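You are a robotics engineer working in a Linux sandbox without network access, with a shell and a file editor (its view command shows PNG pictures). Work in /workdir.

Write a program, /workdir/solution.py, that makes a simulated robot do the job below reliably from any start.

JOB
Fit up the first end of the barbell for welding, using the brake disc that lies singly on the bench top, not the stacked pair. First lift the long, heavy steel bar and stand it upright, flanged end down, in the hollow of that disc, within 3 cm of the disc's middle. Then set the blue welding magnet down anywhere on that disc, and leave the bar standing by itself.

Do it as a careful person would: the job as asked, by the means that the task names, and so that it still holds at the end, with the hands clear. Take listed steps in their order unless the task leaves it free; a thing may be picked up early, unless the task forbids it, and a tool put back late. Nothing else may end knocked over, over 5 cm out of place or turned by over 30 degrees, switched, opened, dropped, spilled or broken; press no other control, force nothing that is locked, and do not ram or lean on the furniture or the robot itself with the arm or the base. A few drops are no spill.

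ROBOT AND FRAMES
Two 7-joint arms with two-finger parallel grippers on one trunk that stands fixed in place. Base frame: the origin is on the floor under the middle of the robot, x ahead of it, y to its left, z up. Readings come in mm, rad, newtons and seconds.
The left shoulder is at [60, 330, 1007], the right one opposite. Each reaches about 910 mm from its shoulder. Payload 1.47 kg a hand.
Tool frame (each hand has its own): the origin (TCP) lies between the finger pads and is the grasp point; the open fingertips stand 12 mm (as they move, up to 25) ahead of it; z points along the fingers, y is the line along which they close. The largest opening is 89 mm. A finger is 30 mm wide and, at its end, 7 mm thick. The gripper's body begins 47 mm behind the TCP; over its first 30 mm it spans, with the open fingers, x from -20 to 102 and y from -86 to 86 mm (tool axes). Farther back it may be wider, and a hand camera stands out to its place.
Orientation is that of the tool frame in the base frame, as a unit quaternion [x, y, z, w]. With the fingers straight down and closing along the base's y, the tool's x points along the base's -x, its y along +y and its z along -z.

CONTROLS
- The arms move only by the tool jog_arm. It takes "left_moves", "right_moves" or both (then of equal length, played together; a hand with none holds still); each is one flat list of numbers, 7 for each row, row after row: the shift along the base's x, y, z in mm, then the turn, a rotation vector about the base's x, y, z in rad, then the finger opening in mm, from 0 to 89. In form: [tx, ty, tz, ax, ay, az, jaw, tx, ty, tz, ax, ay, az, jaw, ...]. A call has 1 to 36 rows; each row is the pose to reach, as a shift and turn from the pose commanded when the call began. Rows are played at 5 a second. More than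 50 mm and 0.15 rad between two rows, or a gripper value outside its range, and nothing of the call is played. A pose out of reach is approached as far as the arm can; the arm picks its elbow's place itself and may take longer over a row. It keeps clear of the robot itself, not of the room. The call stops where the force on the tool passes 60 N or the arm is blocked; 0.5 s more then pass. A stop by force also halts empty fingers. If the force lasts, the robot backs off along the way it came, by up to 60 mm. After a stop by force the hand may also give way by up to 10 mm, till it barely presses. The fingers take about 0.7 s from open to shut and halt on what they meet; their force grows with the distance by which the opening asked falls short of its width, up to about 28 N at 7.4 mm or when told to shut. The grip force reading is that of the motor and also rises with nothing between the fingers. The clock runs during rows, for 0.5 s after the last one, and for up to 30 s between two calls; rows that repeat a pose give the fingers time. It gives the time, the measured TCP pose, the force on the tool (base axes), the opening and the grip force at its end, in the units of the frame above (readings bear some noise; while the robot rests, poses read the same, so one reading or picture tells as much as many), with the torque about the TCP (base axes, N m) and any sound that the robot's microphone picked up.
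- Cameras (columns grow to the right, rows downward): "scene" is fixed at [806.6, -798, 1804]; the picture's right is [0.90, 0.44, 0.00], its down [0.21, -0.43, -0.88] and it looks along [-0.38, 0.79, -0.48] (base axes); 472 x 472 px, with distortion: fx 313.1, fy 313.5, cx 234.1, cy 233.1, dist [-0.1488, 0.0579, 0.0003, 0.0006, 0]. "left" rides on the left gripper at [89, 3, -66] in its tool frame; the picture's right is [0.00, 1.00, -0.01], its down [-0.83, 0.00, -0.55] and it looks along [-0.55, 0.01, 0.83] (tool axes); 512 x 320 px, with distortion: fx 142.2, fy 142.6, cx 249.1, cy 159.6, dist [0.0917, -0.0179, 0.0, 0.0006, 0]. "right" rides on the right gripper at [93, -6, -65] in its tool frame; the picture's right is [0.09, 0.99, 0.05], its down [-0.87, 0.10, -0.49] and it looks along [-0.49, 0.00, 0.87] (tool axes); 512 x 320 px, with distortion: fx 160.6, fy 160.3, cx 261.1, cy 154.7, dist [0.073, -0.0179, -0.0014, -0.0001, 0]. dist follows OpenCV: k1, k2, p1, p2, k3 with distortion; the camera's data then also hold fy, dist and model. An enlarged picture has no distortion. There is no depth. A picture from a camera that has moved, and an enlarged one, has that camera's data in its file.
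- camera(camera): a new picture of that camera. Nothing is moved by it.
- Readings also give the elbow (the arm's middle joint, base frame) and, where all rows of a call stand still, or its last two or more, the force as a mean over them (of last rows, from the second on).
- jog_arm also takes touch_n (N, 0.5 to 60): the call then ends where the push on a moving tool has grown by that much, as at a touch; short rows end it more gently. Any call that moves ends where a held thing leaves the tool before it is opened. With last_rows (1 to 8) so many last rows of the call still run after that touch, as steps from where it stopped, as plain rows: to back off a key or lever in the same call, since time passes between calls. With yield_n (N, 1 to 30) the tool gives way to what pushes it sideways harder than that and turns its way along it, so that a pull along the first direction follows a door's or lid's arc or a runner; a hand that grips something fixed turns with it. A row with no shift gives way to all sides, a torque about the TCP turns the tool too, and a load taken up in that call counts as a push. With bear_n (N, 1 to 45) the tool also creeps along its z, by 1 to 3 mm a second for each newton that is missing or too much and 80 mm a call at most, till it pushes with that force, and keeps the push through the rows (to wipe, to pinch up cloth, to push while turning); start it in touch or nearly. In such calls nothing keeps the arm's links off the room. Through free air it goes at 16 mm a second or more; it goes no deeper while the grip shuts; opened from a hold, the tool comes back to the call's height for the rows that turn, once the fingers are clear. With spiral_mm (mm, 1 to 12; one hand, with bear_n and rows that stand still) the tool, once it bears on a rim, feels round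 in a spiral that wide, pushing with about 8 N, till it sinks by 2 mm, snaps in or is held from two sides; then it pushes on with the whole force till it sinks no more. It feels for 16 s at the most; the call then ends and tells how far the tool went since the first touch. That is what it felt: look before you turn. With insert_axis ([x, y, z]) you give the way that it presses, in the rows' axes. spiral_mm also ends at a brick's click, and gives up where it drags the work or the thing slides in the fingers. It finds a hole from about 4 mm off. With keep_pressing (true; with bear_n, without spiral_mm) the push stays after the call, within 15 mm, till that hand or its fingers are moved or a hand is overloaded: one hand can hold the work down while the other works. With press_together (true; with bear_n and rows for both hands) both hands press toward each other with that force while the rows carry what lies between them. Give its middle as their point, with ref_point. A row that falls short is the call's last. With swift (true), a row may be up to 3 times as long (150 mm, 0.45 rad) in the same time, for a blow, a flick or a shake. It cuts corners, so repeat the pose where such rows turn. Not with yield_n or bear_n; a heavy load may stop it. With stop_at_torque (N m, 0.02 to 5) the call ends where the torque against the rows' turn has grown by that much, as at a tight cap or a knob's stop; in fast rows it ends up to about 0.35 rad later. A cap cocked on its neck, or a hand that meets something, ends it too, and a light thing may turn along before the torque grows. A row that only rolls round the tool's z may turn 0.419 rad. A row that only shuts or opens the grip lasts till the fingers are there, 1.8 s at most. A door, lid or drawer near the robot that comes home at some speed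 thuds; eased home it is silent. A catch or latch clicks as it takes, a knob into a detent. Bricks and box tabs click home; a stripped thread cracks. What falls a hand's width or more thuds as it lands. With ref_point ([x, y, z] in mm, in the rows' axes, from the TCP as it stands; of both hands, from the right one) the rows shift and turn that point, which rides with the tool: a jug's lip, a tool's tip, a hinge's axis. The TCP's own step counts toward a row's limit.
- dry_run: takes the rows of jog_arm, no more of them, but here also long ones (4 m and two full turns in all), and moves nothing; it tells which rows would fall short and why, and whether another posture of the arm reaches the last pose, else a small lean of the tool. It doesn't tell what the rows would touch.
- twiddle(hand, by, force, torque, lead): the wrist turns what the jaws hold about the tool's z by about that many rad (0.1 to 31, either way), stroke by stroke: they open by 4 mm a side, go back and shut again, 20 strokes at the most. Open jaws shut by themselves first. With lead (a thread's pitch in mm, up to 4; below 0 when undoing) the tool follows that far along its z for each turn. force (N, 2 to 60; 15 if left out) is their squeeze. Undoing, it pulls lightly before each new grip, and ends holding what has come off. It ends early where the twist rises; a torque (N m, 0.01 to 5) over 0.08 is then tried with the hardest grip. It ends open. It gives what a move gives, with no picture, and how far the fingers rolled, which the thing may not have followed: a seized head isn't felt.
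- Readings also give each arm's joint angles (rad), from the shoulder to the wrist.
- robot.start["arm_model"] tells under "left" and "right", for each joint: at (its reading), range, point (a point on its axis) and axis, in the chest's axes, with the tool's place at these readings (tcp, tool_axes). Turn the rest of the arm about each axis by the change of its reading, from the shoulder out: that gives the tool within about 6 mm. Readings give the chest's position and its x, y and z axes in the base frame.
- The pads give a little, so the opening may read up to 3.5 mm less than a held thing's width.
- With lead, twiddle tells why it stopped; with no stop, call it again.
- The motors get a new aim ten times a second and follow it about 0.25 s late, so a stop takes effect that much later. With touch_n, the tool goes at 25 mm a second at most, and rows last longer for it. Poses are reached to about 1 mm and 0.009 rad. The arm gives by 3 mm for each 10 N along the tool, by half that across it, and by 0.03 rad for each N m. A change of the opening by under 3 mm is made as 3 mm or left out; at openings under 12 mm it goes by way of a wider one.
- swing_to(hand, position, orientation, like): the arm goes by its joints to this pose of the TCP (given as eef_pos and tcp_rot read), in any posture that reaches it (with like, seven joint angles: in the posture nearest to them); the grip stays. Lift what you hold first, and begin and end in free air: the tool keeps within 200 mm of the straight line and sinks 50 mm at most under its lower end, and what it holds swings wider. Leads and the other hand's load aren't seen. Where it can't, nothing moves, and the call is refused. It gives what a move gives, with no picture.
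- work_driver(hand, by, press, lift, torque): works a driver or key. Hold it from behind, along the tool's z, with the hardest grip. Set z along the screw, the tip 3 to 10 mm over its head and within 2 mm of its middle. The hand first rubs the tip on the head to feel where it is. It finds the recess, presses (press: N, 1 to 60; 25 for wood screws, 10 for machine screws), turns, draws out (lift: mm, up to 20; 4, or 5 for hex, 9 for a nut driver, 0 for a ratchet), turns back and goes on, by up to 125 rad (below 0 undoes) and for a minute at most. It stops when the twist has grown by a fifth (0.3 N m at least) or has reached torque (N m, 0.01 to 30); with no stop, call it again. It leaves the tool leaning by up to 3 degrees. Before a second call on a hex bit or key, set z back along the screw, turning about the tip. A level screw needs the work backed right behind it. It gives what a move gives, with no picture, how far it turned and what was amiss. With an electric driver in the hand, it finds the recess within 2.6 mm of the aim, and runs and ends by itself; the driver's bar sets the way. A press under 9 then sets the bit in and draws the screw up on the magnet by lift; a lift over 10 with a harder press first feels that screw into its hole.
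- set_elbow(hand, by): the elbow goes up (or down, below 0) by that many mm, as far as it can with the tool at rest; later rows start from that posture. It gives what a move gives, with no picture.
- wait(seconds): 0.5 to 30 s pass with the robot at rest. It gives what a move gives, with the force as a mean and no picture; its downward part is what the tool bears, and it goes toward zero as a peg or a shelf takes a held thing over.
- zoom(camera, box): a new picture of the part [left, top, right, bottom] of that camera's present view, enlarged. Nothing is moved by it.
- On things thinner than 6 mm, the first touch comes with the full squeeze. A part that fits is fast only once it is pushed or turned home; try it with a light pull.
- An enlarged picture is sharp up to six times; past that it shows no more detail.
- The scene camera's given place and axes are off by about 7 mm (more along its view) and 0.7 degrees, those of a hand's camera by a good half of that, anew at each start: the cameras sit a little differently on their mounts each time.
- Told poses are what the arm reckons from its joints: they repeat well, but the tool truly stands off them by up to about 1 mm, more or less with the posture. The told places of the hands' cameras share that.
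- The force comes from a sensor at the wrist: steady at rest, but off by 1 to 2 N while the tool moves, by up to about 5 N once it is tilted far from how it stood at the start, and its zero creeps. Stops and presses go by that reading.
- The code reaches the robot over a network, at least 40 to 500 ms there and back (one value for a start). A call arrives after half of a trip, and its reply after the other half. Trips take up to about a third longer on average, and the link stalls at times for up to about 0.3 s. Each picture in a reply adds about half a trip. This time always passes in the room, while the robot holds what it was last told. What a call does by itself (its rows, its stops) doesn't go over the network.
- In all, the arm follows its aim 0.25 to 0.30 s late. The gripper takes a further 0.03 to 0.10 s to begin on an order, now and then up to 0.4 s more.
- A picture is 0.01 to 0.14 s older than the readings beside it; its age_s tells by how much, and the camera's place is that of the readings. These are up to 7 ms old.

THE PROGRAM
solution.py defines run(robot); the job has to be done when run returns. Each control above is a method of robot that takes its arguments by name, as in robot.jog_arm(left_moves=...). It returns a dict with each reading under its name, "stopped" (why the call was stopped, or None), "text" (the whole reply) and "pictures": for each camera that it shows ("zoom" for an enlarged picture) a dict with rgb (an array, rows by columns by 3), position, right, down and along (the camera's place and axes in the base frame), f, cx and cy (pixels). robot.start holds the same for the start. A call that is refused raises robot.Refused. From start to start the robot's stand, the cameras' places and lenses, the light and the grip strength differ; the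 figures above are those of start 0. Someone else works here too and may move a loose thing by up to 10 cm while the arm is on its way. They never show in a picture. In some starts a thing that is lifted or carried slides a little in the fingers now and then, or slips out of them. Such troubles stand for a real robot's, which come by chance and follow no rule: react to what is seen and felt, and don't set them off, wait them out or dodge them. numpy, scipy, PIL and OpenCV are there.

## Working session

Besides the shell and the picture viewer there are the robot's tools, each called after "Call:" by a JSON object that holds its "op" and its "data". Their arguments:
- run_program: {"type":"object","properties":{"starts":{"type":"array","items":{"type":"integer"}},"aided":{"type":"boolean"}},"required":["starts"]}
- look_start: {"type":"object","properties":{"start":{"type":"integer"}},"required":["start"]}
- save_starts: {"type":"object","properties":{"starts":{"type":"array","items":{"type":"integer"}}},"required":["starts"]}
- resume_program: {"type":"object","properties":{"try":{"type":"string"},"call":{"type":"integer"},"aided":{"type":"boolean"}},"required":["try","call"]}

Start 0 reads:
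time: 0.0
left_eef_pos: [327.0, 330.0, 1229.8]
left_tcp_rot: [0.0, 1.0, 0.0, 0.0]
left_ft_force: [0.0, 0.0, 0.0]
left_torque: [0.0, 0.0, 0.0]
left_width: 88.8
left_gripper_force: 0.1
left_joint angles: [1.564, -0.915, -0.569, 1.688, -0.559, 2.203, -2.304]
left_elbow: [86.9, 534.9, 1221.1]
right_eef_pos: [327.0, -330.2, 1229.9]
right_tcp_rot: [0.0, 1.0, 0.0, 0.0]
right_ft_force: [0.0, 0.0, 0.0]
right_torque: [0.0, 0.0, 0.0]
right_width: 88.8
right_gripper_force: 0.1
right_joint angles: [1.136, -0.731, -0.52, 1.724, -0.382, 2.046, -2.59]
right_elbow: [16.1, -488.1, 1255.9]
chest position: [0.2, -0.1, 1007.1]
chest axes: [[1.0, 0.0, 0.0], [0.0, 1.0, 0.0], [0.0, 0.0, 1.0]]
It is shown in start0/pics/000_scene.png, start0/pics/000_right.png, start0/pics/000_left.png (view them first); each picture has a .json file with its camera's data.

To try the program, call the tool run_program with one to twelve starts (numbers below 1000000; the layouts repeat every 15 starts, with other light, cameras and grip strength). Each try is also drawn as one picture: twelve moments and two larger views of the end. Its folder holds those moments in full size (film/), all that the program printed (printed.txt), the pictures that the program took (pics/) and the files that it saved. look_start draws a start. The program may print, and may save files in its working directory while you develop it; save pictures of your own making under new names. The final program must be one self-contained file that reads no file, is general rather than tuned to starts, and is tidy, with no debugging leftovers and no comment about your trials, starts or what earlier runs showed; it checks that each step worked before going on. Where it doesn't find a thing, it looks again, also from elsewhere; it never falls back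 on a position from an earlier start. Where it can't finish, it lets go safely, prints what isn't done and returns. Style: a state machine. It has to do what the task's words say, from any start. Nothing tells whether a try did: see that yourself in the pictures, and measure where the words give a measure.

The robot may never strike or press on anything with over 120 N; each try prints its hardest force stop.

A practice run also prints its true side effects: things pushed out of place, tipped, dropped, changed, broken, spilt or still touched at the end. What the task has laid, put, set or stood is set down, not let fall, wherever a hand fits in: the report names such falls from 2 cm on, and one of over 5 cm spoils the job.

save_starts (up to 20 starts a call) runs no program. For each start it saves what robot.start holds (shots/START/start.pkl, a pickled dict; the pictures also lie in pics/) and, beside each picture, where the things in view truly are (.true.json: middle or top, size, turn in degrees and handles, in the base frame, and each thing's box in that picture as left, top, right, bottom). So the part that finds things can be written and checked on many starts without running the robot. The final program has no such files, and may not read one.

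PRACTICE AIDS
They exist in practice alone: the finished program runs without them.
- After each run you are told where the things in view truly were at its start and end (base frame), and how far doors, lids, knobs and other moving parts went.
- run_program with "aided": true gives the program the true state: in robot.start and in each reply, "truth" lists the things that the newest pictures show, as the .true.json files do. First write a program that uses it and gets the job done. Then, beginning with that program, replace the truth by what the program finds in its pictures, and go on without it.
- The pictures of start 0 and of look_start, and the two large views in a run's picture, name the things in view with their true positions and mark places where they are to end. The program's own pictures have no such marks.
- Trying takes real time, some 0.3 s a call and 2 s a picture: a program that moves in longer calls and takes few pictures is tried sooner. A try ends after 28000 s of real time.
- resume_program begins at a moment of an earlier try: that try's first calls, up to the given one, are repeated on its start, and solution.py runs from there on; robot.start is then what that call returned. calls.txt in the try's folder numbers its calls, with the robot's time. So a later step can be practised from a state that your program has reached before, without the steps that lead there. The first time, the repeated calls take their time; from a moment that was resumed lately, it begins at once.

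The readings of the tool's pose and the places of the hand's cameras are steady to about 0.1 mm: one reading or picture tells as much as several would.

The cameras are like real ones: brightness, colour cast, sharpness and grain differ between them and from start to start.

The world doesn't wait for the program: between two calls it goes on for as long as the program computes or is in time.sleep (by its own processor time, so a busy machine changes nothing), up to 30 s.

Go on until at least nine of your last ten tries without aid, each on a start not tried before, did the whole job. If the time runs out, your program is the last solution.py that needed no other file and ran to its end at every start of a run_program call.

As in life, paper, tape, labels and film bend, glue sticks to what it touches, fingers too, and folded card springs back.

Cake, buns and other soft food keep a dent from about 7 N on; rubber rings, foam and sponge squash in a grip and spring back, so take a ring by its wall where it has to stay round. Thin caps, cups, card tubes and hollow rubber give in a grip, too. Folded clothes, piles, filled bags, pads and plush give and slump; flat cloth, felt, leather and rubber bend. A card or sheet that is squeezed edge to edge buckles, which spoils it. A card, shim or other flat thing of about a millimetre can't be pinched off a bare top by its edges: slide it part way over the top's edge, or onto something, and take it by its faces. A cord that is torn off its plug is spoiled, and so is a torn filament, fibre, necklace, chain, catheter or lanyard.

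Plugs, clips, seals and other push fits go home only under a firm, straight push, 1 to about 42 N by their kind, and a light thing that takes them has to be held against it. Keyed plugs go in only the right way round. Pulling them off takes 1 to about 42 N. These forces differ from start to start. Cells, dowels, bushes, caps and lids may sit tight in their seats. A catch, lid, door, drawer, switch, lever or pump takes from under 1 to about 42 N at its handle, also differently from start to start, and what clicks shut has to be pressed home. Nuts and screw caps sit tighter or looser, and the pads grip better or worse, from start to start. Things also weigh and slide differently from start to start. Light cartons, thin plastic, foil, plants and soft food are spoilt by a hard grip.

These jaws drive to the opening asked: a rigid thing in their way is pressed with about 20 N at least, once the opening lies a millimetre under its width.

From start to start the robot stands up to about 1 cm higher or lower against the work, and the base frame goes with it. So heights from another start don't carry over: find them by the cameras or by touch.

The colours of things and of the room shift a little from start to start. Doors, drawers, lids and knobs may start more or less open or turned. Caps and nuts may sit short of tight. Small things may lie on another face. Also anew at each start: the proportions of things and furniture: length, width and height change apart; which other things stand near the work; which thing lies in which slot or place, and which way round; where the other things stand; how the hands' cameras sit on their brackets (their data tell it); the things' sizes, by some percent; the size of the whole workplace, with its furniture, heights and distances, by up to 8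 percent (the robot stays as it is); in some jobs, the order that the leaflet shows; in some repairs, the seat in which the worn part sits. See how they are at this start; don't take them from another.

```bash
cd /workdir && ls -laR . | head -50 && cat start0/pics/*.json; nproc; python3 -V; python3 -c "import cv2, scipy, numpy; print(cv2.__version__, scipy.__version__, numpy.__version__)"
```

```text
.:
total 16
drwxr-xr-x  4 agent agent 4096 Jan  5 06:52 .
drwxr-xr-x 22 root  root  4096 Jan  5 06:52 ..
drwxr-xr-x  2 agent agent 4096 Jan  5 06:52 pics
drwxr-xr-x  3 agent agent 4096 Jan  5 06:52 start0

./pics:
total 8
drwxr-xr-x 2 agent agent 4096 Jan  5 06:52 .
drwxr-xr-x 4 agent agent 4096 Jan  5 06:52 ..

./start0:
total 12
drwxr-xr-x 3 agent agent 4096 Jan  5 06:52 .
drwxr-xr-x 4 agent agent 4096 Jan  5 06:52 ..
drwxr-xr-x 2 agent agent 4096 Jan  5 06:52 pics

./start0/pics:
total 780
drwxr-xr-x 2 agent agent   4096 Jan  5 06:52 .
drwxr-xr-x 3 agent agent   4096 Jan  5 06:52 ..
-rw-r--r-- 1 agent agent    268 Jan  1  1970 000_left.json
-rw-r--r-- 1 agent agent 228507 Jan  1  1970 000_left.png
-rw-r--r-- 1 agent agent    277 Jan  1  1970 000_right.json
-rw-r--r-- 1 agent agent 210144 Jan  1  1970 000_right.png
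-rw-r--r-- 1 agent agent    273 Jan  1  1970 000_scene.json
-rw-r--r-- 1 agent agent 335251 Jan  1  1970 000_scene.png
{"position": [238.4, 333.0, 1296.2], "right": [-0.002, 1.0, 0.0062], "down": [0.8334, -0.0017, 0.5527], "along": [0.5527, 0.0063, -0.8333], "f": 142.2, "cx": 249.1, "cy": 159.6, "fy": 142.6, "dist": [0.0917, -0.0179, 0.0, 0.0006, 0], "model": "radial", "age_s": 0.026}{"position": [233.5, -336.2, 1294.9], "right": [-0.0862, 0.9949, -0.0517], "down": [0.8653, 0.1004, 0.491], "along": [0.4938, -0.0023, -0.8696], "f": 160.6, "cx": 261.1, "cy": 154.7, "fy": 160.3, "dist": [0.073, -0.0179, -0.0014, -0.0001, 0], "model": "radial", "age_s": 0.051}{"position": [806.6, -798.0, 1804.0], "right": [0.8999, 0.436, 0.0], "down": [0.2088, -0.4309, -0.8779], "along": [-0.3828, 0.7901, -0.4788], "f": 313.1, "cx": 234.1, "cy": 233.1, "fy": 313.5, "dist": [-0.1488, 0.0579, 0.0003, 0.0006, 0], "model": "radial", "age_s": 0.038}2
Python 3.13.15
4.12.0 1.16.1 2.3.5
```

View /workdir/start0/pics/000_scene.png

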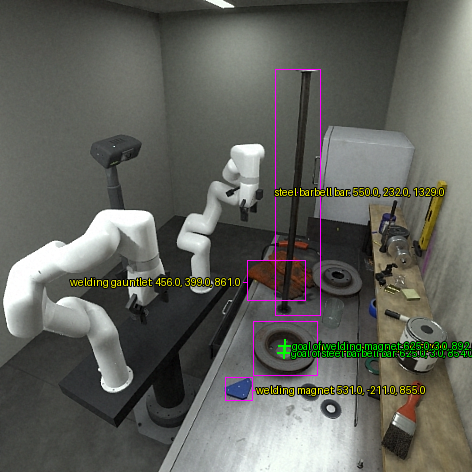

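View /workdir/start0/pics/000_right.png

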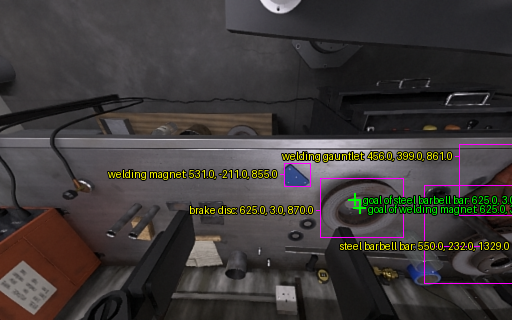

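View /workdir/start0/pics/000_left.png

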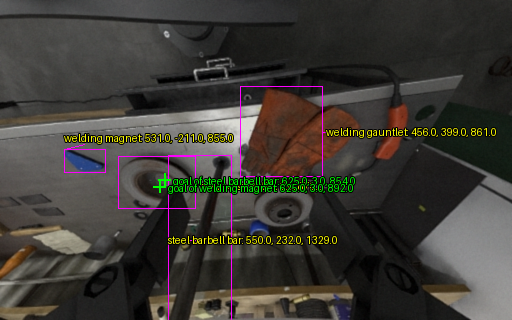

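Call:
{"op": "save_starts", "data": {"starts": [0,1,2,3,4,5,6,7,8,9,10,11,12,13,14,15,16,17,18,19]}}

```text
shots/0: start.pkl, pics/000_scene.true.json, pics/000_right.true.json, pics/000_left.true.json
shots/1: start.pkl, pics/000_scene.true.json, pics/000_right.true.json, pics/000_left.true.json
shots/2: start.pkl, pics/000_scene.true.json, pics/000_right.true.json, pics/000_left.true.json
shots/3: start.pkl, pics/000_scene.true.json, pics/000_right.true.json, pics/000_left.true.json
shots/4: start.pkl, pics/000_scene.true.json, pics/000_right.true.json, pics/000_left.true.json
shots/5: start.pkl, pics/000_scene.true.json, pics/000_right.true.json, pics/000_left.true.json
shots/6: start.pkl, pics/000_scene.true.json, pics/000_right.true.json, pics/000_left.true.json
shots/7: start.pkl, pics/000_scene.true.json, pics/000_right.true.json, pics/000_left.true.json
shots/8: start.pkl, pics/000_scene.true.json, pics/000_right.true.json, pics/000_left.true.json
shots/9: start.pkl, pics/000_scene.true.json, pics/000_right.true.json, pics/000_left.true.json
shots/10: start.pkl, pics/000_scene.true.json, pics/000_right.true.json, pics/000_left.true.json
shots/11: start.pkl, pics/000_scene.true.json, pics/000_right.true.json, pics/000_left.true.json
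shots/12: start.pkl, pics/000_scene.true.json, pics/000_right.true.json, pics/000_left.true.json
shots/13: start.pkl, pics/000_scene.true.json, pics/000_right.true.json, pics/000_left.true.json
shots/14: start.pkl, pics/000_scene.true.json, pics/000_right.true.json, pics/000_left.true.json
shots/15: start.pkl, pics/000_scene.true.json, pics/000_right.true.json, pics/000_left.true.json
shots/16: start.pkl, pics/000_scene.true.json, pics/000_right.true.json, pics/000_left.true.json
shots/17: start.pkl, pics/000_scene.true.json, pics/000_right.true.json, pics/000_left.true.json
shots/18: start.pkl, pics/000_scene.true.json, pics/000_right.true.json, pics/000_left.true.json
shots/19: start.pkl, pics/000_scene.true.json, pics/000_right.true.json, pics/000_left.true.json
```

```bash
cd /workdir && cat shots/0/pics/000_scene.true.json; echo; cat shots/0/pics/000_left.true.json; echo; ls shots/0/pics; python3 -c "
import pickle
s=pickle.load(open('shots/0/start.pkl','rb'))
for k,v in s.items():
    if k=='pictures':
        for c,p in v.items(): print(c,{a:(b if a!='rgb' else b.shape) for a,b in p.items()})
    else: print(k,repr(v))
"
```

```text
{"time_s": 0.0, "things": [{"name": "steel barbell bar", "centre": [550.0, 232.0, 1329.0], "size": [68.0, 68.0, 961.0], "yaw": -84.0, "tilt": 0, "foot_top_z": [848.0, 1809.0], "box": [275, 69, 320, 315]}, {"name": "rusty disc hub", "top": [625.0, 3.0, 854.0], "size": [72.0, 72.0], "yaw": -96.0}, {"name": "welding magnet", "centre": [531.0, -211.0, 855.0], "size": [84.0, 13.0, 84.0], "yaw": -84.0, "tilt": 90, "foot_top_z": [848.0, 861.0], "box": [225, 377, 252, 400]}, {"name": "brake disc", "centre": [625.0, 3.0, 870.0], "size": [237.0, 237.0, 43.0], "yaw": -84.0, "tilt": 0, "foot_top_z": [848.0, 891.0], "box": [253, 321, 317, 375]},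 {"name": "welding gauntlet", "centre": [456.0, 399.0, 861.0], "corners": [[604.0, 392.0, 857.0], [379.0, 516.0, 866.0], [327.0, 374.0, 858.0], [571.0, 309.0, 856.0]], "top_z": 885.0, "box": [247, 260, 305, 300]}]}
{"time_s": 0.0, "things": [{"name": "steel barbell bar", "centre": [550.0, 232.0, 1329.0], "size": [68.0, 68.0, 961.0], "yaw": -84.0, "tilt": 0, "foot_top_z": [848.0, 1809.0], "box": [168, 155, 231, 322]}, {"name": "rusty disc hub", "top": [625.0, 3.0, 854.0], "size": [72.0, 72.0], "yaw": -96.0}, {"name": "welding magnet", "centre": [531.0, -211.0, 855.0], "size": [84.0, 13.0, 84.0], "yaw": -84.0, "tilt": 90, "foot_top_z": [848.0, 861.0], "box": [64, 149, 105, 172]}, {"name": "brake disc", "centre": [625.0, 3.0, 870.0], "size": [237.0, 237.0, 43.0], "yaw": -84.0, "tilt": 0, "foot_top_z": [848.0, 891.0], "box": [118, 156, 195, 208]}, {"name": "welding gauntlet", "centre": [456.0, 399.0, 861.0], "corners": [[604.0, 392.0, 857.0], [379.0, 516.0, 866.0], [327.0, 374.0, 858.0], [571.0, 309.0, 856.0]], "top_z": 885.0, "box": [240, 86, 322, 176]}]}
000_left.json
000_left.png
000_left.true.json
000_right.json
000_right.png
000_right.true.json
000_scene.json
000_scene.png
000_scene.true.json
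stopped None
text 'time: 0.0\nleft_eef_pos: [327.0, 330.0, 1229.8]\nleft_tcp_rot: [0.0, 1.0, 0.0, 0.0]\nleft_ft_force: [0.0, 0.0, 0.0]\nleft_torque: [0.0, 0.0, 0.0]\nleft_width: 88.8\nleft_gripper_force: 0.1\nleft_joint angles: [1.564, -0.915, -0.569, 1.688, -0.559, 2.203, -2.304]\nleft_elbow: [86.9, 534.9, 1221.1]\nright_eef_pos: [327.0, -330.2, 1229.9]\nright_tcp_rot: [0.0, 1.0, 0.0, 0.0]\nright_ft_force: [0.0, 0.0, 0.0]\nright_torque: [0.0, 0.0, 0.0]\nright_width: 88.8\nright_gripper_force: 0.1\nright_joint angles: [1.136, -0.731, -0.52, 1.724, -0.382, 2.046, -2.59]\nright_elbow: [16.1, -488.1, 1255.9]\nchest position: [0.2, -0.1, 1007.1]\nchest axes: [[1.0, 0.0, 0.0], [0.0, 1.0, 0.0], [0.0, 0.0, 1.0]]'
time 0.0
left_eef_pos [327.0, 330.0, 1229.8]
left_tcp_rot [0.0, 1.0, 0.0, 0.0]
left_ft_force [0.0, 0.0, 0.0]
left_torque [0.0, 0.0, 0.0]
left_width 88.8
left_gripper_force 0.1
left_joint angles [1.564, -0.915, -0.569, 1.688, -0.559, 2.203, -2.304]
left_elbow [86.9, 534.9, 1221.1]
right_eef_pos [327.0, -330.2, 1229.9]
right_tcp_rot [0.0, 1.0, 0.0, 0.0]
right_ft_force [0.0, 0.0, 0.0]
right_torque [0.0, 0.0, 0.0]
right_width 88.8
right_gripper_force 0.1
right_joint angles [1.136, -0.731, -0.52, 1.724, -0.382, 2.046, -2.59]
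right_elbow [16.1, -488.1, 1255.9]
chest position [0.2, -0.1, 1007.1]
chest axes [[1.0, 0.0, 0.0], [0.0, 1.0, 0.0], [0.0, 0.0, 1.0]]
scene {'position': array([ 806.6, -798. , 1804. ]), 'right': array([0.8999, 0.436 , 0.    ]), 'down': array([ 0.2088, -0.4309, -0.8779]), 'along': array([-0.3828,  0.7901, -0.4788]), 'f': 313.1, 'cx': 234.1, 'cy': 233.1, 'fy': 313.5, 'dist': array([-0.1488,  0.0579,  0.0003,  0.0006,  0.    ]), 'model': 'radial', 'age_s': 0.038, 'rgb': (472, 472, 3)}
right {'position': array([ 233.5, -336.2, 1294.9]), 'right': array([-0.0862,  0.9949, -0.0517]), 'down': array([0.8653, 0.1004, 0.491 ]), 'along': array([ 0.4938, -0.0023, -0.8696]), 'f': 160.6, 'cx': 261.1, 'cy': 154.7, 'fy': 160.3, 'dist': array([ 0.073 , -0.0179, -0.0014, -0.0001,  0.    ]), 'model': 'radial', 'age_s': 0.051, 'rgb': (320, 512, 3)}
left {'position': array([ 238.4,  333. , 1296.2]), 'right': array([-0.002 ,  1.    ,  0.0062]), 'down': array([ 0.8334, -0.0017,  0.5527]), 'along': array([ 0.5527,  0.0063, -0.8333]), 'f': 142.2, 'cx': 249.1, 'cy': 159.6, 'fy': 142.6, 'dist': array([ 0.0917, -0.0179,  0.    ,  0.0006,  0.    ]), 'model': 'radial', 'age_s': 0.026, 'rgb': (320, 512, 3)}
arm_model {'left': {'at': [1.56329, -0.9142, -0.56898, 1.68791, -0.55781, 2.20313, -2.30418], 'range': [[-3.05433, 3.05433], [-2.02458, 2.05949], [-3.05433, 3.05433], [-0.05236, 3.15905], [-3.05433, 3.05433], [-1.65806, 3.10669], [-3.05433, 3.05433]], 'point': [[60.0, 330.0, 0.0], [60.0, 330.0, 0.0], [58.2, 562.1, 178.9], [86.7, 535.3, 213.9], [276.0, 386.4, 469.5], [276.0, 386.4, 469.5], [326.9, 329.9, 372.5]], 'axis': [[0.0, 0.0, -1.0], [1.0, 0.0076, 0.0], [0.006, -0.792, -0.6105], [0.84, 0.3353, -0.4267], [-0.5396, 0.5992, -0.5914], [0.743, 0.6693, 0.0001], [-0.0004, 0.0003, 1.0]], 'slides': [False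, False, False, False, False, False, False], 'tcp': [327.0, 329.9, 222.7], 'tool_axes': [[-1.0, 0.0002, -0.0004], [0.0002, 1.0, -0.0003], [0.0004, -0.0003, -1.0]]}, 'right': {'at': [1.13603, -0.73059, -0.51993, 1.72491, -0.3824, 2.0457, -2.58989], 'range': [[-3.05433, 3.05433], [-2.02458, 2.05949], [-3.05433, 3.05433], [-0.05236, 3.15905], [-3.05433, 3.05433], [-1.65806, 3.10669], [-3.05433, 3.05433]], 'point': [[60.0, -330.0, 0.0], [60.0, -330.0, 0.0], [-22.4, -507.3, 218.2], [15.6, -487.5, 248.6], [262.1, -370.0, 469.4], [262.1, -370.0, 469.4], [326.9, -330.2, 372.5]], 'axis': [[0.0, 0.0, 1.0], [-0.907, 0.4212, 0.0], [-0.2811, -0.6052, 0.7448], [-0.6313, 0.7011, 0.3316], [0.7574, 0.4654, 0.4579], [-0.5234, 0.8521, -0.0002], [0.0008, 0.0003, -1.0]], 'slides': [False, False, False, False, False, False, False], 'tcp': [327.0, -330.2, 222.7], 'tool_axes': [[-1.0, 0.0007, -0.0008], [0.0007, 1.0, 0.0003], [0.0008, 0.0003, -1.0]]}}
```

```bash
cd /workdir && mkdir -p dev && python3 -c "
from PIL import Image
for j in range(2):
    W=Image.new('RGB',(472*4,472*2))
    for i in range(8):
        W.paste(Image.open(f'shots/{j*8+i}/pics/000_scene.png'),(472*(i%4),472*(i//4)))
    W.save(f'dev/m{j}.png')
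"
```

```text
(no output)
```

View /workdir/dev/m0.png

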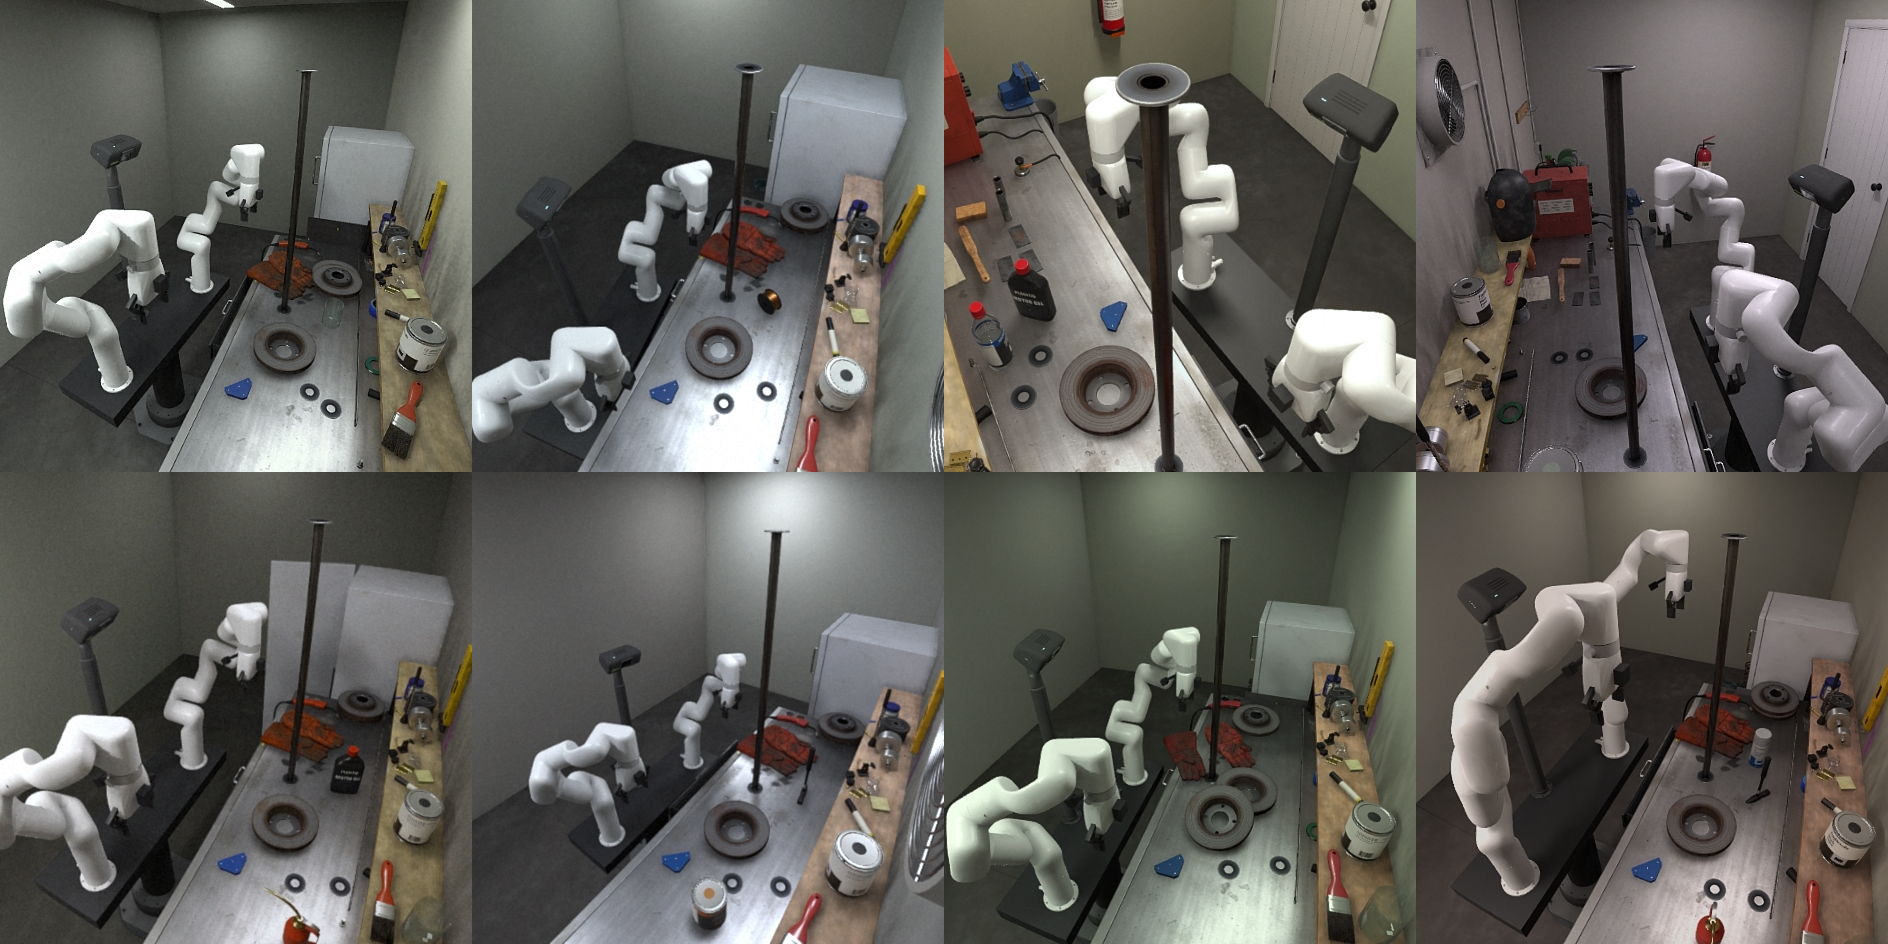

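View /workdir/dev/m1.png

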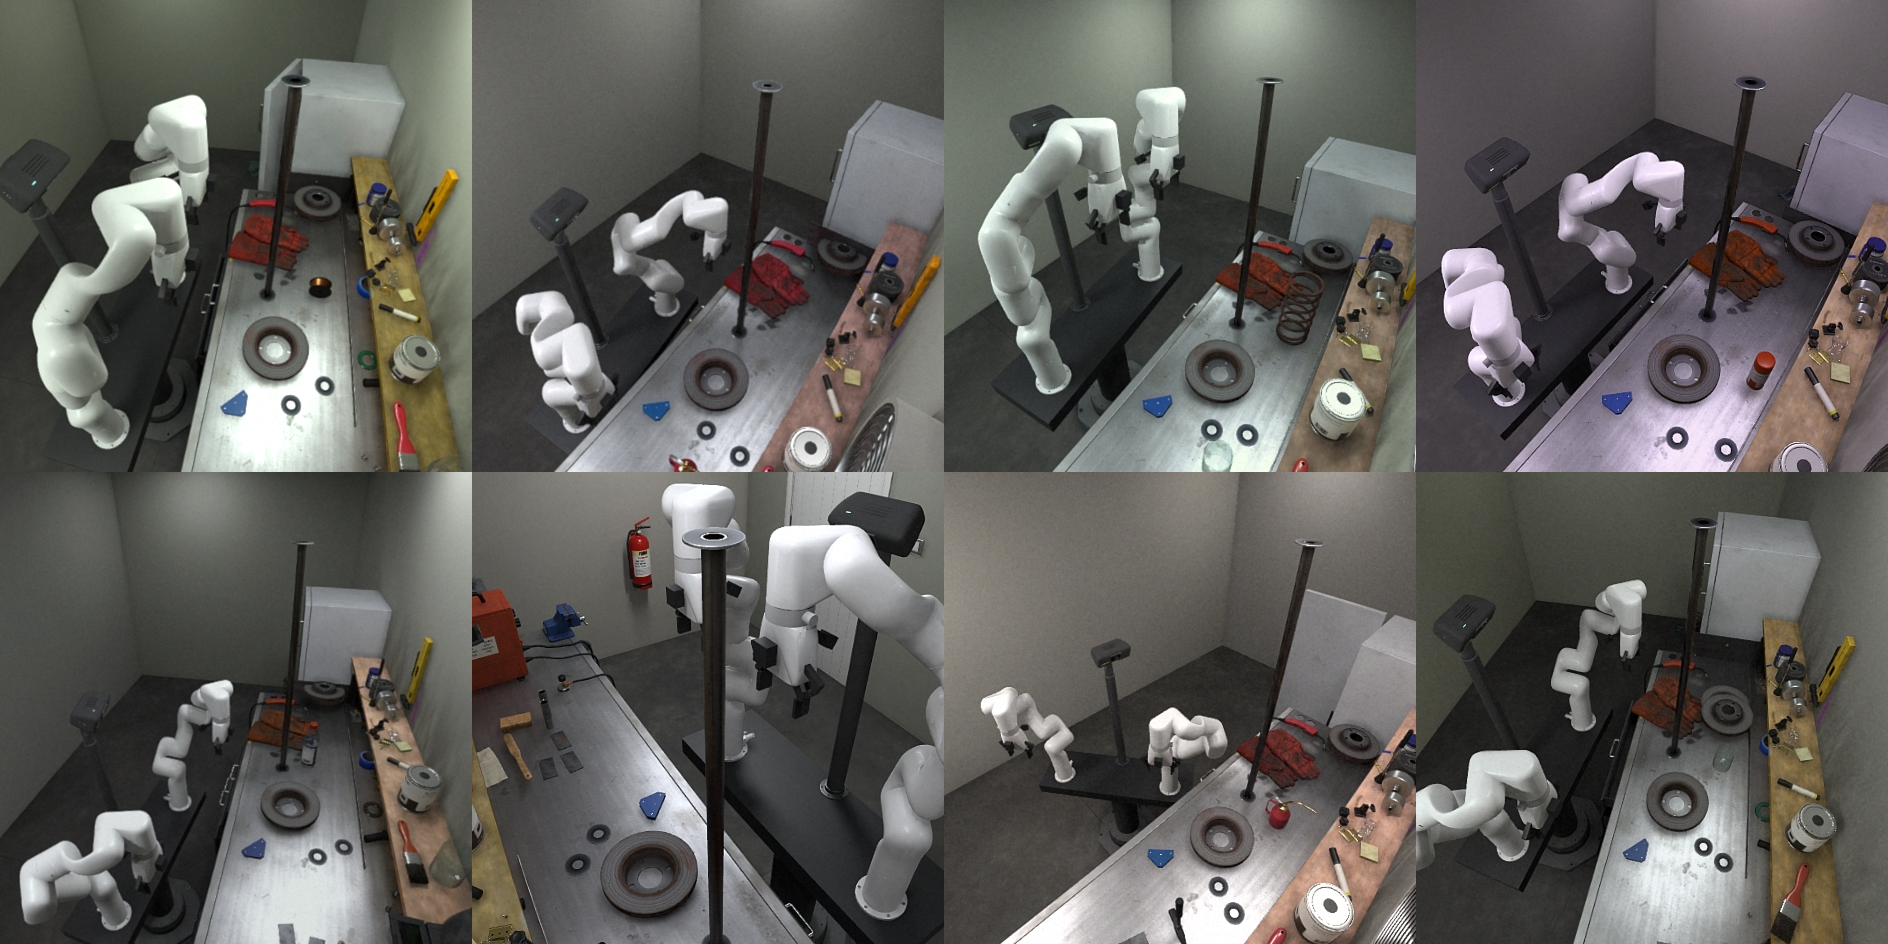

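```bash
cd /workdir && cat > dev/tab.py <<'E'
import json,pickle,sys,glob
def truth(s):
    T={}
    for c in ['scene','left','right']:
        for t in json.load(open(f'/workdir/shots/{s}/pics/000_{c}.true.json'))['things']:
            T[t['name']]=t
    return T
if __name__=='__main__':
  for s in sorted(int(x.split('/')[-1]) for x in glob.glob('/workdir/shots/*')):
    T=truth(s)
    st=pickle.load(open(f'/workdir/shots/{s}/start.pkl','rb'))
    print(s, st['left_eef_pos'],st['right_eef_pos'],st['pictures']['scene']['position'],st['pictures']['scene']['f'], st['chest position'])
    for n,t in T.items():
        print('    ',n,{k:v for k,v in t.items() if k not in('name','box','corners')})
E
python3 dev/tab.py
```

```text
0 [327.0, 330.0, 1229.8] [327.0, -330.2, 1229.9] [ 806.6 -798.  1804. ] 313.1 [0.2, -0.1, 1007.1]
     steel barbell bar {'centre': [550.0, 232.0, 1329.0], 'size': [68.0, 68.0, 961.0], 'yaw': -84.0, 'tilt': 0, 'foot_top_z': [848.0, 1809.0]}
     rusty disc hub {'top': [625.0, 3.0, 854.0], 'size': [72.0, 72.0], 'yaw': -96.0}
     welding magnet {'centre': [531.0, -211.0, 855.0], 'size': [84.0, 13.0, 84.0], 'yaw': -84.0, 'tilt': 90, 'foot_top_z': [848.0, 861.0]}
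     brake disc {'centre': [625.0, 3.0, 870.0], 'size': [237.0, 237.0, 43.0], 'yaw': -84.0, 'tilt': 0, 'foot_top_z': [848.0, 891.0]}
     welding gauntlet {'centre': [456.0, 399.0, 861.0], 'top_z': 885.0}
1 [327.3, 330.2, 1229.6] [327.7, -330.7, 1229.7] [ 660.3 -630.3 2184.3] 348.0 [-0.2, -0.0, 1007.1]
     steel barbell bar {'centre': [475.0, 323.0, 1395.0], 'size': [77.0, 77.0, 1005.0], 'yaw': -94.0, 'tilt': 0, 'foot_top_z': [893.0, 1898.0]}
     rusty disc hub {'top': [513.0, 53.0, 899.0], 'size': [81.0, 81.0], 'yaw': -106.0}
     welding magnet {'centre': [366.0, -167.0, 900.0], 'size': [95.0, 15.0, 95.0], 'yaw': -94.0, 'tilt': 90, 'foot_top_z': [893.0, 908.0]}
     brake disc {'centre': [513.0, 53.0, 916.0], 'size': [268.0, 268.0, 45.0], 'yaw': -94.0, 'tilt': 0, 'foot_top_z': [893.0, 938.0]}
     welding gauntlet {'centre': [446.0, 559.0, 908.0], 'top_z': 935.0}
     steel practice plate {'centre': [526.0, -488.0, 895.0], 'size': [106.0, 53.0, 5.0], 'yaw': -109.0, 'tilt': 0, 'foot_top_z': [893.0, 898.0]}
     spare wire spool {'centre': [661.0, 319.0, 945.0], 'size': [47.0, 103.0, 103.0], 'yaw': -125.0, 'tilt': 0, 'foot_top_z': [893.0, 996.0]}
2 [326.9, 329.9, 1229.6] [326.5, -330.1, 1229.8] [ 740.8  567.3 2166. ] 544.2 [-0.0, 0.1, 1007.0]
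     steel barbell bar {'centre': [514.0, 194.0, 1398.0], 'size': [68.0, 68.0, 1008.0], 'yaw': -96.0, 'tilt': 0, 'foot_top_z': [894.0, 1902.0]}
     rusty disc hub {'top': [538.0, -45.0, 900.0], 'size': [72.0, 72.0], 'yaw': -108.0}
     welding magnet {'centre': [402.0, -234.0, 900.0], 'size': [84.0, 13.0, 84.0], 'yaw': -96.0, 'tilt': 90, 'foot_top_z': [894.0, 907.0]}
     brake disc {'centre': [538.0, -45.0, 916.0], 'size': [237.0, 237.0, 45.0], 'yaw': -96.0, 'tilt': 0, 'foot_top_z': [894.0, 939.0]}
     lid {'centre': [729.0, -290.0, 1131.0], 'size': [32.0, 32.0, 22.0], 'yaw': -115.0, 'tilt': 0, 'foot_top_z': [1120.0, 1142.0]}
     welding gauntlet {'centre': [543.0, 485.0, 906.0], 'top_z': 931.0}
     motor oil bottle {'centre': [583.0, -376.0, 1001.0], 'size': [107.0, 53.0, 215.0], 'yaw': 132.0, 'tilt': 0, 'foot_top_z': [894.0, 1108.0]}
     steel practice plate {'centre': [524.0, -559.0, 896.0], 'size': [93.0, 47.0, 5.0], 'yaw': -93.0, 'tilt': 0, 'foot_top_z': [894.0, 899.0]}
3 [327.0, 329.9, 1229.7] [326.9, -330.2, 1229.6] [ 609.6  880.5 1937.5] 371.4 [0.1, 0.2, 1007.0]
     steel barbell bar {'centre': [552.0, 300.0, 1387.0], 'size': [68.0, 68.0, 1008.0], 'yaw': -92.0, 'tilt': 0, 'foot_top_z': [883.0, 1891.0]}
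     rusty disc hub {'top': [593.0, 62.0, 890.0], 'size': [72.0, 72.0], 'yaw': -104.0}
     welding magnet {'centre': [469.0, -136.0, 890.0], 'size': [84.0, 13.0, 84.0], 'yaw': -92.0, 'tilt': 90, 'foot_top_z': [883.0, 896.0]}
     brake disc {'centre': [593.0, 62.0, 906.0], 'size': [237.0, 237.0, 45.0], 'yaw': -92.0, 'tilt': 0, 'foot_top_z': [883.0, 929.0]}
     welding gauntlet {'centre': [520.0, 508.0, 897.0], 'top_z': 920.0}
4 [327.2, 330.3, 1229.7] [326.6, -330.4, 1230.1] [ 788.6 -741.3 1962.3] 374.9 [0.0, 0.1, 1007.0]
     steel barbell bar {'centre': [529.0, 316.0, 1332.0], 'size': [67.0, 67.0, 972.0], 'yaw': -87.0, 'tilt': 0, 'foot_top_z': [846.0, 1818.0]}
     rusty disc hub {'top': [587.0, 85.0, 852.0], 'size': [71.0, 71.0], 'yaw': -99.0}
     welding magnet {'centre': [481.0, -120.0, 853.0], 'size': [83.0, 13.0, 83.0], 'yaw': -87.0, 'tilt': 90, 'foot_top_z': [846.0, 859.0]}
     brake disc {'centre': [587.0, 85.0, 868.0], 'size': [235.0, 235.0, 44.0], 'yaw': -87.0, 'tilt': 0, 'foot_top_z': [846.0, 890.0]}
     welding gauntlet {'centre': [481.0, 519.0, 859.0], 'top_z': 883.0}
     lid {'centre': [739.0, 354.0, 1050.0], 'size': [37.0, 37.0, 21.0], 'yaw': 17.0, 'tilt': 0, 'foot_top_z': [1040.0, 1060.0]}
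5 [327.0, 329.2, 1229.0] [327.0, -330.1, 1229.6] [1014.2 -812.4 2099.2] 309.6 [-0.1, -0.0, 1007.1]
     steel barbell bar {'centre': [580.0, 164.0, 1520.0], 'size': [77.0, 77.0, 1104.0], 'yaw': -90.0, 'tilt': 0, 'foot_top_z': [968.0, 2073.0]}
     rusty disc hub {'top': [636.0, -103.0, 975.0], 'size': [82.0, 82.0], 'yaw': -102.0}
     welding magnet {'centre': [505.0, -334.0, 976.0], 'size': [95.0, 15.0, 95.0], 'yaw': -90.0, 'tilt': 90, 'foot_top_z': [968.0, 983.0]}
     brake disc {'centre': [636.0, -103.0, 993.0], 'size': [269.0, 269.0, 50.0], 'yaw': -90.0, 'tilt': 0, 'foot_top_z': [968.0, 1018.0]}
     welding gauntlet {'centre': [586.0, 550.0, 983.0], 'top_z': 1010.0}
     lid {'centre': [725.0, -421.0, 1100.0], 'size': [111.0, 111.0, 4.0], 'yaw': 64.0, 'tilt': 0, 'foot_top_z': [1098.0, 1102.0]}
     spanner {'centre': [455.0, 368.0, 823.0], 'size': [172.0, 29.0, 10.0], 'yaw': 3.0, 'tilt': 1, 'foot_top_z': [817.0, 829.0], 'handles': [[455.0, 367.0, 823.0]]}
     cross screwdriver {'centre': [466.0, 225.0, 835.0], 'size': [216.0, 36.0, 33.0], 'yaw': -2.0, 'tilt': 0, 'foot_top_z': [819.0, 852.0], 'handles': [[406.0, 226.0, 835.0]]}
     top drawer {'centre': [469.0, 182.0, 843.0], 'handles': [[245.0, 181.0, 874.0]], 'moves': 'slides', 'axis': [-1.0, 0.0, 0.0], 'now': 62.6, 'shut_open': [0.0, 403.0]}
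     flat screwdriver {'centre': [466.0, 161.0, 837.0], 'size': [227.0, 36.0, 36.0], 'yaw': 3.0, 'tilt': 0, 'foot_top_z': [819.0, 855.0], 'handles': [[402.0, 157.0, 836.0]]}
6 [327.0, 330.0, 1229.6] [327.0, -329.5, 1229.6] [ 679.  -799.4 1963.4] 345.2 [-0.1, -0.0, 1006.8]
     steel barbell bar {'centre': [454.0, 316.0, 1360.0], 'size': [75.0, 75.0, 992.0], 'yaw': -104.0, 'tilt': 0, 'foot_top_z': [864.0, 1857.0]}
     rusty disc hub {'top': [545.0, 74.0, 894.0], 'size': [79.0, 79.0], 'yaw': -101.0}
     welding magnet {'centre': [418.0, -155.0, 872.0], 'size': [93.0, 14.0, 93.0], 'yaw': -89.0, 'tilt': 90, 'foot_top_z': [864.0, 879.0]}
     brake disc {'centre': [616.0, 254.0, 887.0], 'size': [262.0, 262.0, 45.0], 'yaw': 142.0, 'tilt': 0, 'foot_top_z': [864.0, 909.0]}
     welding gauntlet {'centre': [485.0, 556.0, 878.0], 'top_z': 905.0}
7 [246.3, 557.4, 1331.7] [311.2, -77.2, 1331.7] [ 657.8 -609.9 1800.7] 337.5 [-0.1, -0.1, 1006.8]
     steel barbell bar {'centre': [487.0, 297.0, 1215.0], 'size': [68.0, 68.0, 881.0], 'yaw': -89.0, 'tilt': 0, 'foot_top_z': [775.0, 1655.0]}
     rusty disc hub {'top': [540.0, 62.0, 780.0], 'size': [72.0, 72.0], 'yaw': -101.0}
     welding magnet {'centre': [427.0, -143.0, 781.0], 'size': [84.0, 13.0, 84.0], 'yaw': -89.0, 'tilt': 90, 'foot_top_z': [775.0, 788.0]}
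     brake disc {'centre': [540.0, 62.0, 794.0], 'size': [238.0, 238.0, 40.0], 'yaw': -89.0, 'tilt': 0, 'foot_top_z': [775.0, 814.0]}
8 [280.4, 154.6, 1348.0] [304.2, -100.4, 1348.1] [ 517.7 -526.7 1992.7] 338.1 [0.3, 0.0, 1007.1]
     steel barbell bar {'centre': [502.0, 287.0, 1231.0], 'size': [70.0, 70.0, 891.0], 'yaw': -88.0, 'tilt': 0, 'foot_top_z': [786.0, 1677.0]}
     rusty disc hub {'top': [563.0, 47.0, 792.0], 'size': [74.0, 74.0], 'yaw': -100.0}
     welding magnet {'centre': [452.0, -167.0, 793.0], 'size': [86.0, 13.0, 86.0], 'yaw': -88.0, 'tilt': 90, 'foot_top_z': [786.0, 800.0]}
     brake disc {'centre': [563.0, 47.0, 806.0], 'size': [244.0, 244.0, 40.0], 'yaw': -88.0, 'tilt': 0, 'foot_top_z': [786.0, 826.0]}
9 [327.0, 330.1, 1229.8] [327.0, -329.8, 1229.7] [ 775.5 -527.4 2264.9] 368.4 [0.1, 0.1, 1007.0]
     steel barbell bar {'centre': [480.0, 276.0, 1435.0], 'size': [70.0, 70.0, 1041.0], 'yaw': -96.0, 'tilt': 0, 'foot_top_z': [914.0, 1955.0]}
     rusty disc hub {'top': [503.0, 28.0, 921.0], 'size': [74.0, 74.0], 'yaw': -108.0}
     welding magnet {'centre': [360.0, -167.0, 921.0], 'size': [87.0, 14.0, 87.0], 'yaw': -96.0, 'tilt': 90, 'foot_top_z': [914.0, 928.0]}
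     brake disc {'centre': [503.0, 28.0, 937.0], 'size': [245.0, 245.0, 47.0], 'yaw': -96.0, 'tilt': 0, 'foot_top_z': [914.0, 961.0]}
     oil can {'centre': [607.0, -314.0, 1011.0], 'size': [179.0, 75.0, 193.0], 'yaw': 175.0, 'tilt': 0, 'foot_top_z': [914.0, 1107.0], 'handles': [[519.0, -307.0, 976.0]]}
     welding gauntlet {'centre': [463.0, 493.0, 928.0], 'top_z': 952.0}
     steel practice plate {'centre': [560.0, -522.0, 917.0], 'size': [97.0, 48.0, 5.0], 'yaw': -101.0, 'tilt': 0, 'foot_top_z': [914.0, 919.0]}
     large steel washer {'centre': [562.0, -149.0, 916.0], 'size': [70.0, 70.0, 4.0], 'yaw': -137.0, 'tilt': 0, 'foot_top_z': [914.0, 918.0]}
     top drawer {'centre': [438.0, 298.0, 796.0], 'handles': [[235.0, 320.0, 825.0]], 'moves': 'slides', 'axis': [-0.99, 0.11, 0.0], 'now': 0.0, 'shut_open': [0.0, 367.0]}
10 [298.4, 116.3, 1355.5] [288.1, -139.5, 1355.9] [ 793.1 -700.5 1845.9] 340.0 [0.2, 0.0, 1007.0]
     steel barbell bar {'centre': [560.0, 187.0, 1239.0], 'size': [68.0, 68.0, 903.0], 'yaw': -95.0, 'tilt': 0, 'foot_top_z': [787.0, 1690.0]}
     rusty disc hub {'top': [586.0, -52.0, 793.0], 'size': [72.0, 72.0], 'yaw': -107.0}
     welding magnet {'centre': [451.0, -244.0, 794.0], 'size': [84.0, 13.0, 84.0], 'yaw': -95.0, 'tilt': 90, 'foot_top_z': [787.0, 800.0]}
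     brake disc {'centre': [586.0, -52.0, 808.0], 'size': [237.0, 237.0, 41.0], 'yaw': -95.0, 'tilt': 0, 'foot_top_z': [787.0, 828.0]}
11 [326.9, 329.5, 1229.8] [326.9, -330.1, 1229.5] [ 836.2 -453.7 2161. ] 383.5 [0.1, 0.0, 1007.1]
     steel barbell bar {'centre': [509.0, 364.0, 1323.0], 'size': [75.0, 75.0, 960.0], 'yaw': -90.0, 'tilt': 0, 'foot_top_z': [843.0, 1803.0]}
     rusty disc hub {'top': [564.0, 105.0, 849.0], 'size': [79.0, 79.0], 'yaw': -102.0}
     welding magnet {'centre': [438.0, -118.0, 850.0], 'size': [92.0, 14.0, 92.0], 'yaw': -90.0, 'tilt': 90, 'foot_top_z': [843.0, 857.0]}
     brake disc {'centre': [564.0, 105.0, 864.0], 'size': [261.0, 261.0, 43.0], 'yaw': -90.0, 'tilt': 0, 'foot_top_z': [843.0, 886.0]}
12 [327.2, 330.3, 1229.8] [327.0, -330.6, 1229.5] [ 733.2 -761.  2208.7] 331.8 [0.0, -0.1, 1007.1]
     steel barbell bar {'centre': [585.0, 540.0, 1516.0], 'size': [78.0, 78.0, 1104.0], 'yaw': -84.0, 'tilt': 0, 'foot_top_z': [965.0, 2068.0]}
     rusty disc hub {'top': [669.0, 276.0, 972.0], 'size': [83.0, 83.0], 'yaw': -96.0}
     welding magnet {'centre': [560.0, 30.0, 972.0], 'size': [97.0, 15.0, 97.0], 'yaw': -84.0, 'tilt': 90, 'foot_top_z': [965.0, 980.0]}
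     brake disc {'centre': [669.0, 276.0, 989.0], 'size': [273.0, 273.0, 50.0], 'yaw': -84.0, 'tilt': 0, 'foot_top_z': [965.0, 1014.0]}
13 [285.7, 144.8, 1330.3] [296.9, -119.8, 1330.1] [ 750.9  648.1 1813.9] 477.2 [0.0, 0.0, 1006.8]
     steel barbell bar {'centre': [473.0, 220.0, 1213.0], 'size': [67.0, 67.0, 882.0], 'yaw': -92.0, 'tilt': 0, 'foot_top_z': [772.0, 1655.0]}
     rusty disc hub {'top': [513.0, -14.0, 778.0], 'size': [71.0, 71.0], 'yaw': -104.0}
     welding magnet {'centre': [390.0, -210.0, 779.0], 'size': [83.0, 13.0, 83.0], 'yaw': -92.0, 'tilt': 90, 'foot_top_z': [772.0, 785.0]}
     brake disc {'centre': [513.0, -14.0, 792.0], 'size': [234.0, 234.0, 40.0], 'yaw': -92.0, 'tilt': 0, 'foot_top_z': [772.0, 812.0]}
14 [326.9, 330.0, 1229.7] [326.9, -330.0, 1229.4] [1200.6  500.3 2327. ] 320.8 [0.1, 0.2, 1007.2]
     steel barbell bar {'centre': [250.0, 739.0, 1566.0], 'size': [78.0, 78.0, 1134.0], 'yaw': -39.0, 'tilt': 0, 'foot_top_z': [999.0, 2133.0]}
     rusty disc hub {'top': [495.0, 615.0, 1006.0], 'size': [82.0, 82.0], 'yaw': -51.0}
     welding magnet {'centre': [593.0, 366.0, 1006.0], 'size': [96.0, 15.0, 96.0], 'yaw': -39.0, 'tilt': 90, 'foot_top_z': [999.0, 1014.0]}
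     brake disc {'centre': [495.0, 615.0, 1024.0], 'size': [271.0, 271.0, 51.0], 'yaw': -39.0, 'tilt': 0, 'foot_top_z': [999.0, 1050.0]}
15 [327.2, 329.6, 1229.5] [326.9, -330.2, 1230.2] [ 673.3 -584.  2101. ] 341.7 [0.0, -0.1, 1007.0]
     steel barbell bar {'centre': [550.0, 232.0, 1329.0], 'size': [68.0, 68.0, 961.0], 'yaw': -84.0, 'tilt': 0, 'foot_top_z': [848.0, 1809.0]}
     rusty disc hub {'top': [625.0, 3.0, 854.0], 'size': [72.0, 72.0], 'yaw': -96.0}
     welding magnet {'centre': [531.0, -211.0, 855.0], 'size': [84.0, 13.0, 84.0], 'yaw': -84.0, 'tilt': 90, 'foot_top_z': [848.0, 861.0]}
     brake disc {'centre': [625.0, 3.0, 870.0], 'size': [237.0, 237.0, 43.0], 'yaw': -84.0, 'tilt': 0, 'foot_top_z': [848.0, 891.0]}
     welding gauntlet {'centre': [456.0, 399.0, 861.0], 'top_z': 885.0}
16 [327.3, 329.8, 1229.7] [327.0, -329.7, 1229.4] [-312.   576.2 1939.9] 387.3 [0.0, 0.1, 1007.2]
     steel barbell bar {'centre': [475.0, 323.0, 1395.0], 'size': [77.0, 77.0, 1005.0], 'yaw': -94.0, 'tilt': 0, 'foot_top_z': [893.0, 1898.0]}
     rusty disc hub {'top': [513.0, 53.0, 899.0], 'size': [81.0, 81.0], 'yaw': -106.0}
     welding magnet {'centre': [366.0, -167.0, 900.0], 'size': [95.0, 15.0, 95.0], 'yaw': -94.0, 'tilt': 90, 'foot_top_z': [893.0, 908.0]}
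     brake disc {'centre': [513.0, 53.0, 916.0], 'size': [268.0, 268.0, 45.0], 'yaw': -94.0, 'tilt': 0, 'foot_top_z': [893.0, 938.0]}
     welding gauntlet {'centre': [446.0, 559.0, 908.0], 'top_z': 935.0}
     steel practice plate {'centre': [526.0, -488.0, 895.0], 'size': [106.0, 53.0, 5.0], 'yaw': -109.0, 'tilt': 0, 'foot_top_z': [893.0, 898.0]}
     spare wire spool {'centre': [661.0, 319.0, 945.0], 'size': [47.0, 103.0, 103.0], 'yaw': -125.0, 'tilt': 0, 'foot_top_z': [893.0, 996.0]}
17 [327.1, 329.8, 1229.8] [326.8, -330.5, 1229.8] [ 650.4 -599.4 2188.3] 339.7 [-0.0, 0.0, 1006.9]
     steel barbell bar {'centre': [514.0, 194.0, 1398.0], 'size': [68.0, 68.0, 1008.0], 'yaw': -96.0, 'tilt': 0, 'foot_top_z': [894.0, 1902.0]}
     rusty disc hub {'top': [538.0, -45.0, 900.0], 'size': [72.0, 72.0], 'yaw': -108.0}
     welding magnet {'centre': [402.0, -234.0, 900.0], 'size': [84.0, 13.0, 84.0], 'yaw': -96.0, 'tilt': 90, 'foot_top_z': [894.0, 907.0]}
     brake disc {'centre': [538.0, -45.0, 916.0], 'size': [237.0, 237.0, 45.0], 'yaw': -96.0, 'tilt': 0, 'foot_top_z': [894.0, 939.0]}
     welding gauntlet {'centre': [540.0, 484.0, 906.0], 'top_z': 929.0}
     paste tub lid {'centre': [634.0, -351.0, 984.0], 'size': [60.0, 59.0, 15.0], 'yaw': 35.0, 'tilt': 0, 'foot_top_z': [977.0, 992.0]}
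     lid {'centre': [715.0, 264.0, 1101.0], 'size': [36.0, 36.0, 21.0], 'yaw': 132.0, 'tilt': 0, 'foot_top_z': [1090.0, 1112.0]}
     cutting paste tub {'centre': [634.0, -351.0, 941.0], 'size': [65.0, 65.0, 94.0], 'yaw': 35.0, 'tilt': 0, 'foot_top_z': [894.0, 988.0]}
     steel practice plate {'centre': [524.0, -559.0, 896.0], 'size': [93.0, 47.0, 5.0], 'yaw': -93.0, 'tilt': 0, 'foot_top_z': [894.0, 899.0]}
18 [327.5, 330.4, 1229.4] [327.1, -330.0, 1229.6] [-185.9  562.6 1975.4] 393.1 [0.2, 0.1, 1007.0]
     steel barbell bar {'centre': [552.0, 300.0, 1387.0], 'size': [68.0, 68.0, 1008.0], 'yaw': -92.0, 'tilt': 0, 'foot_top_z': [883.0, 1891.0]}
     rusty disc hub {'top': [593.0, 62.0, 890.0], 'size': [72.0, 72.0], 'yaw': -104.0}
     welding magnet {'centre': [469.0, -136.0, 890.0], 'size': [84.0, 13.0, 84.0], 'yaw': -92.0, 'tilt': 90, 'foot_top_z': [883.0, 896.0]}
     brake disc {'centre': [593.0, 62.0, 906.0], 'size': [237.0, 237.0, 45.0], 'yaw': -92.0, 'tilt': 0, 'foot_top_z': [883.0, 929.0]}
     welding gauntlet {'centre': [520.0, 508.0, 897.0], 'top_z': 920.0}
19 [326.9, 330.2, 1229.5] [326.8, -330.0, 1229.6] [ 914.4 -593.2 2041.8] 349.6 [0.0, -0.0, 1007.1]
     steel barbell bar {'centre': [529.0, 316.0, 1332.0], 'size': [67.0, 67.0, 972.0], 'yaw': -87.0, 'tilt': 0, 'foot_top_z': [846.0, 1818.0]}
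     rusty disc hub {'top': [587.0, 85.0, 852.0], 'size': [71.0, 71.0], 'yaw': -99.0}
     welding magnet {'centre': [481.0, -120.0, 853.0], 'size': [83.0, 13.0, 83.0], 'yaw': -87.0, 'tilt': 90, 'foot_top_z': [846.0, 859.0]}
     brake disc {'centre': [587.0, 85.0, 868.0], 'size': [235.0, 235.0, 44.0], 'yaw': -87.0, 'tilt': 0, 'foot_top_z': [846.0, 890.0]}
     welding gauntlet {'centre': [481.0, 519.0, 859.0], 'top_z': 883.0}
     lid {'centre': [739.0, 354.0, 1050.0], 'size': [37.0, 37.0, 21.0], 'yaw': 17.0, 'tilt': 0, 'foot_top_z': [1040.0, 1060.0]}
```

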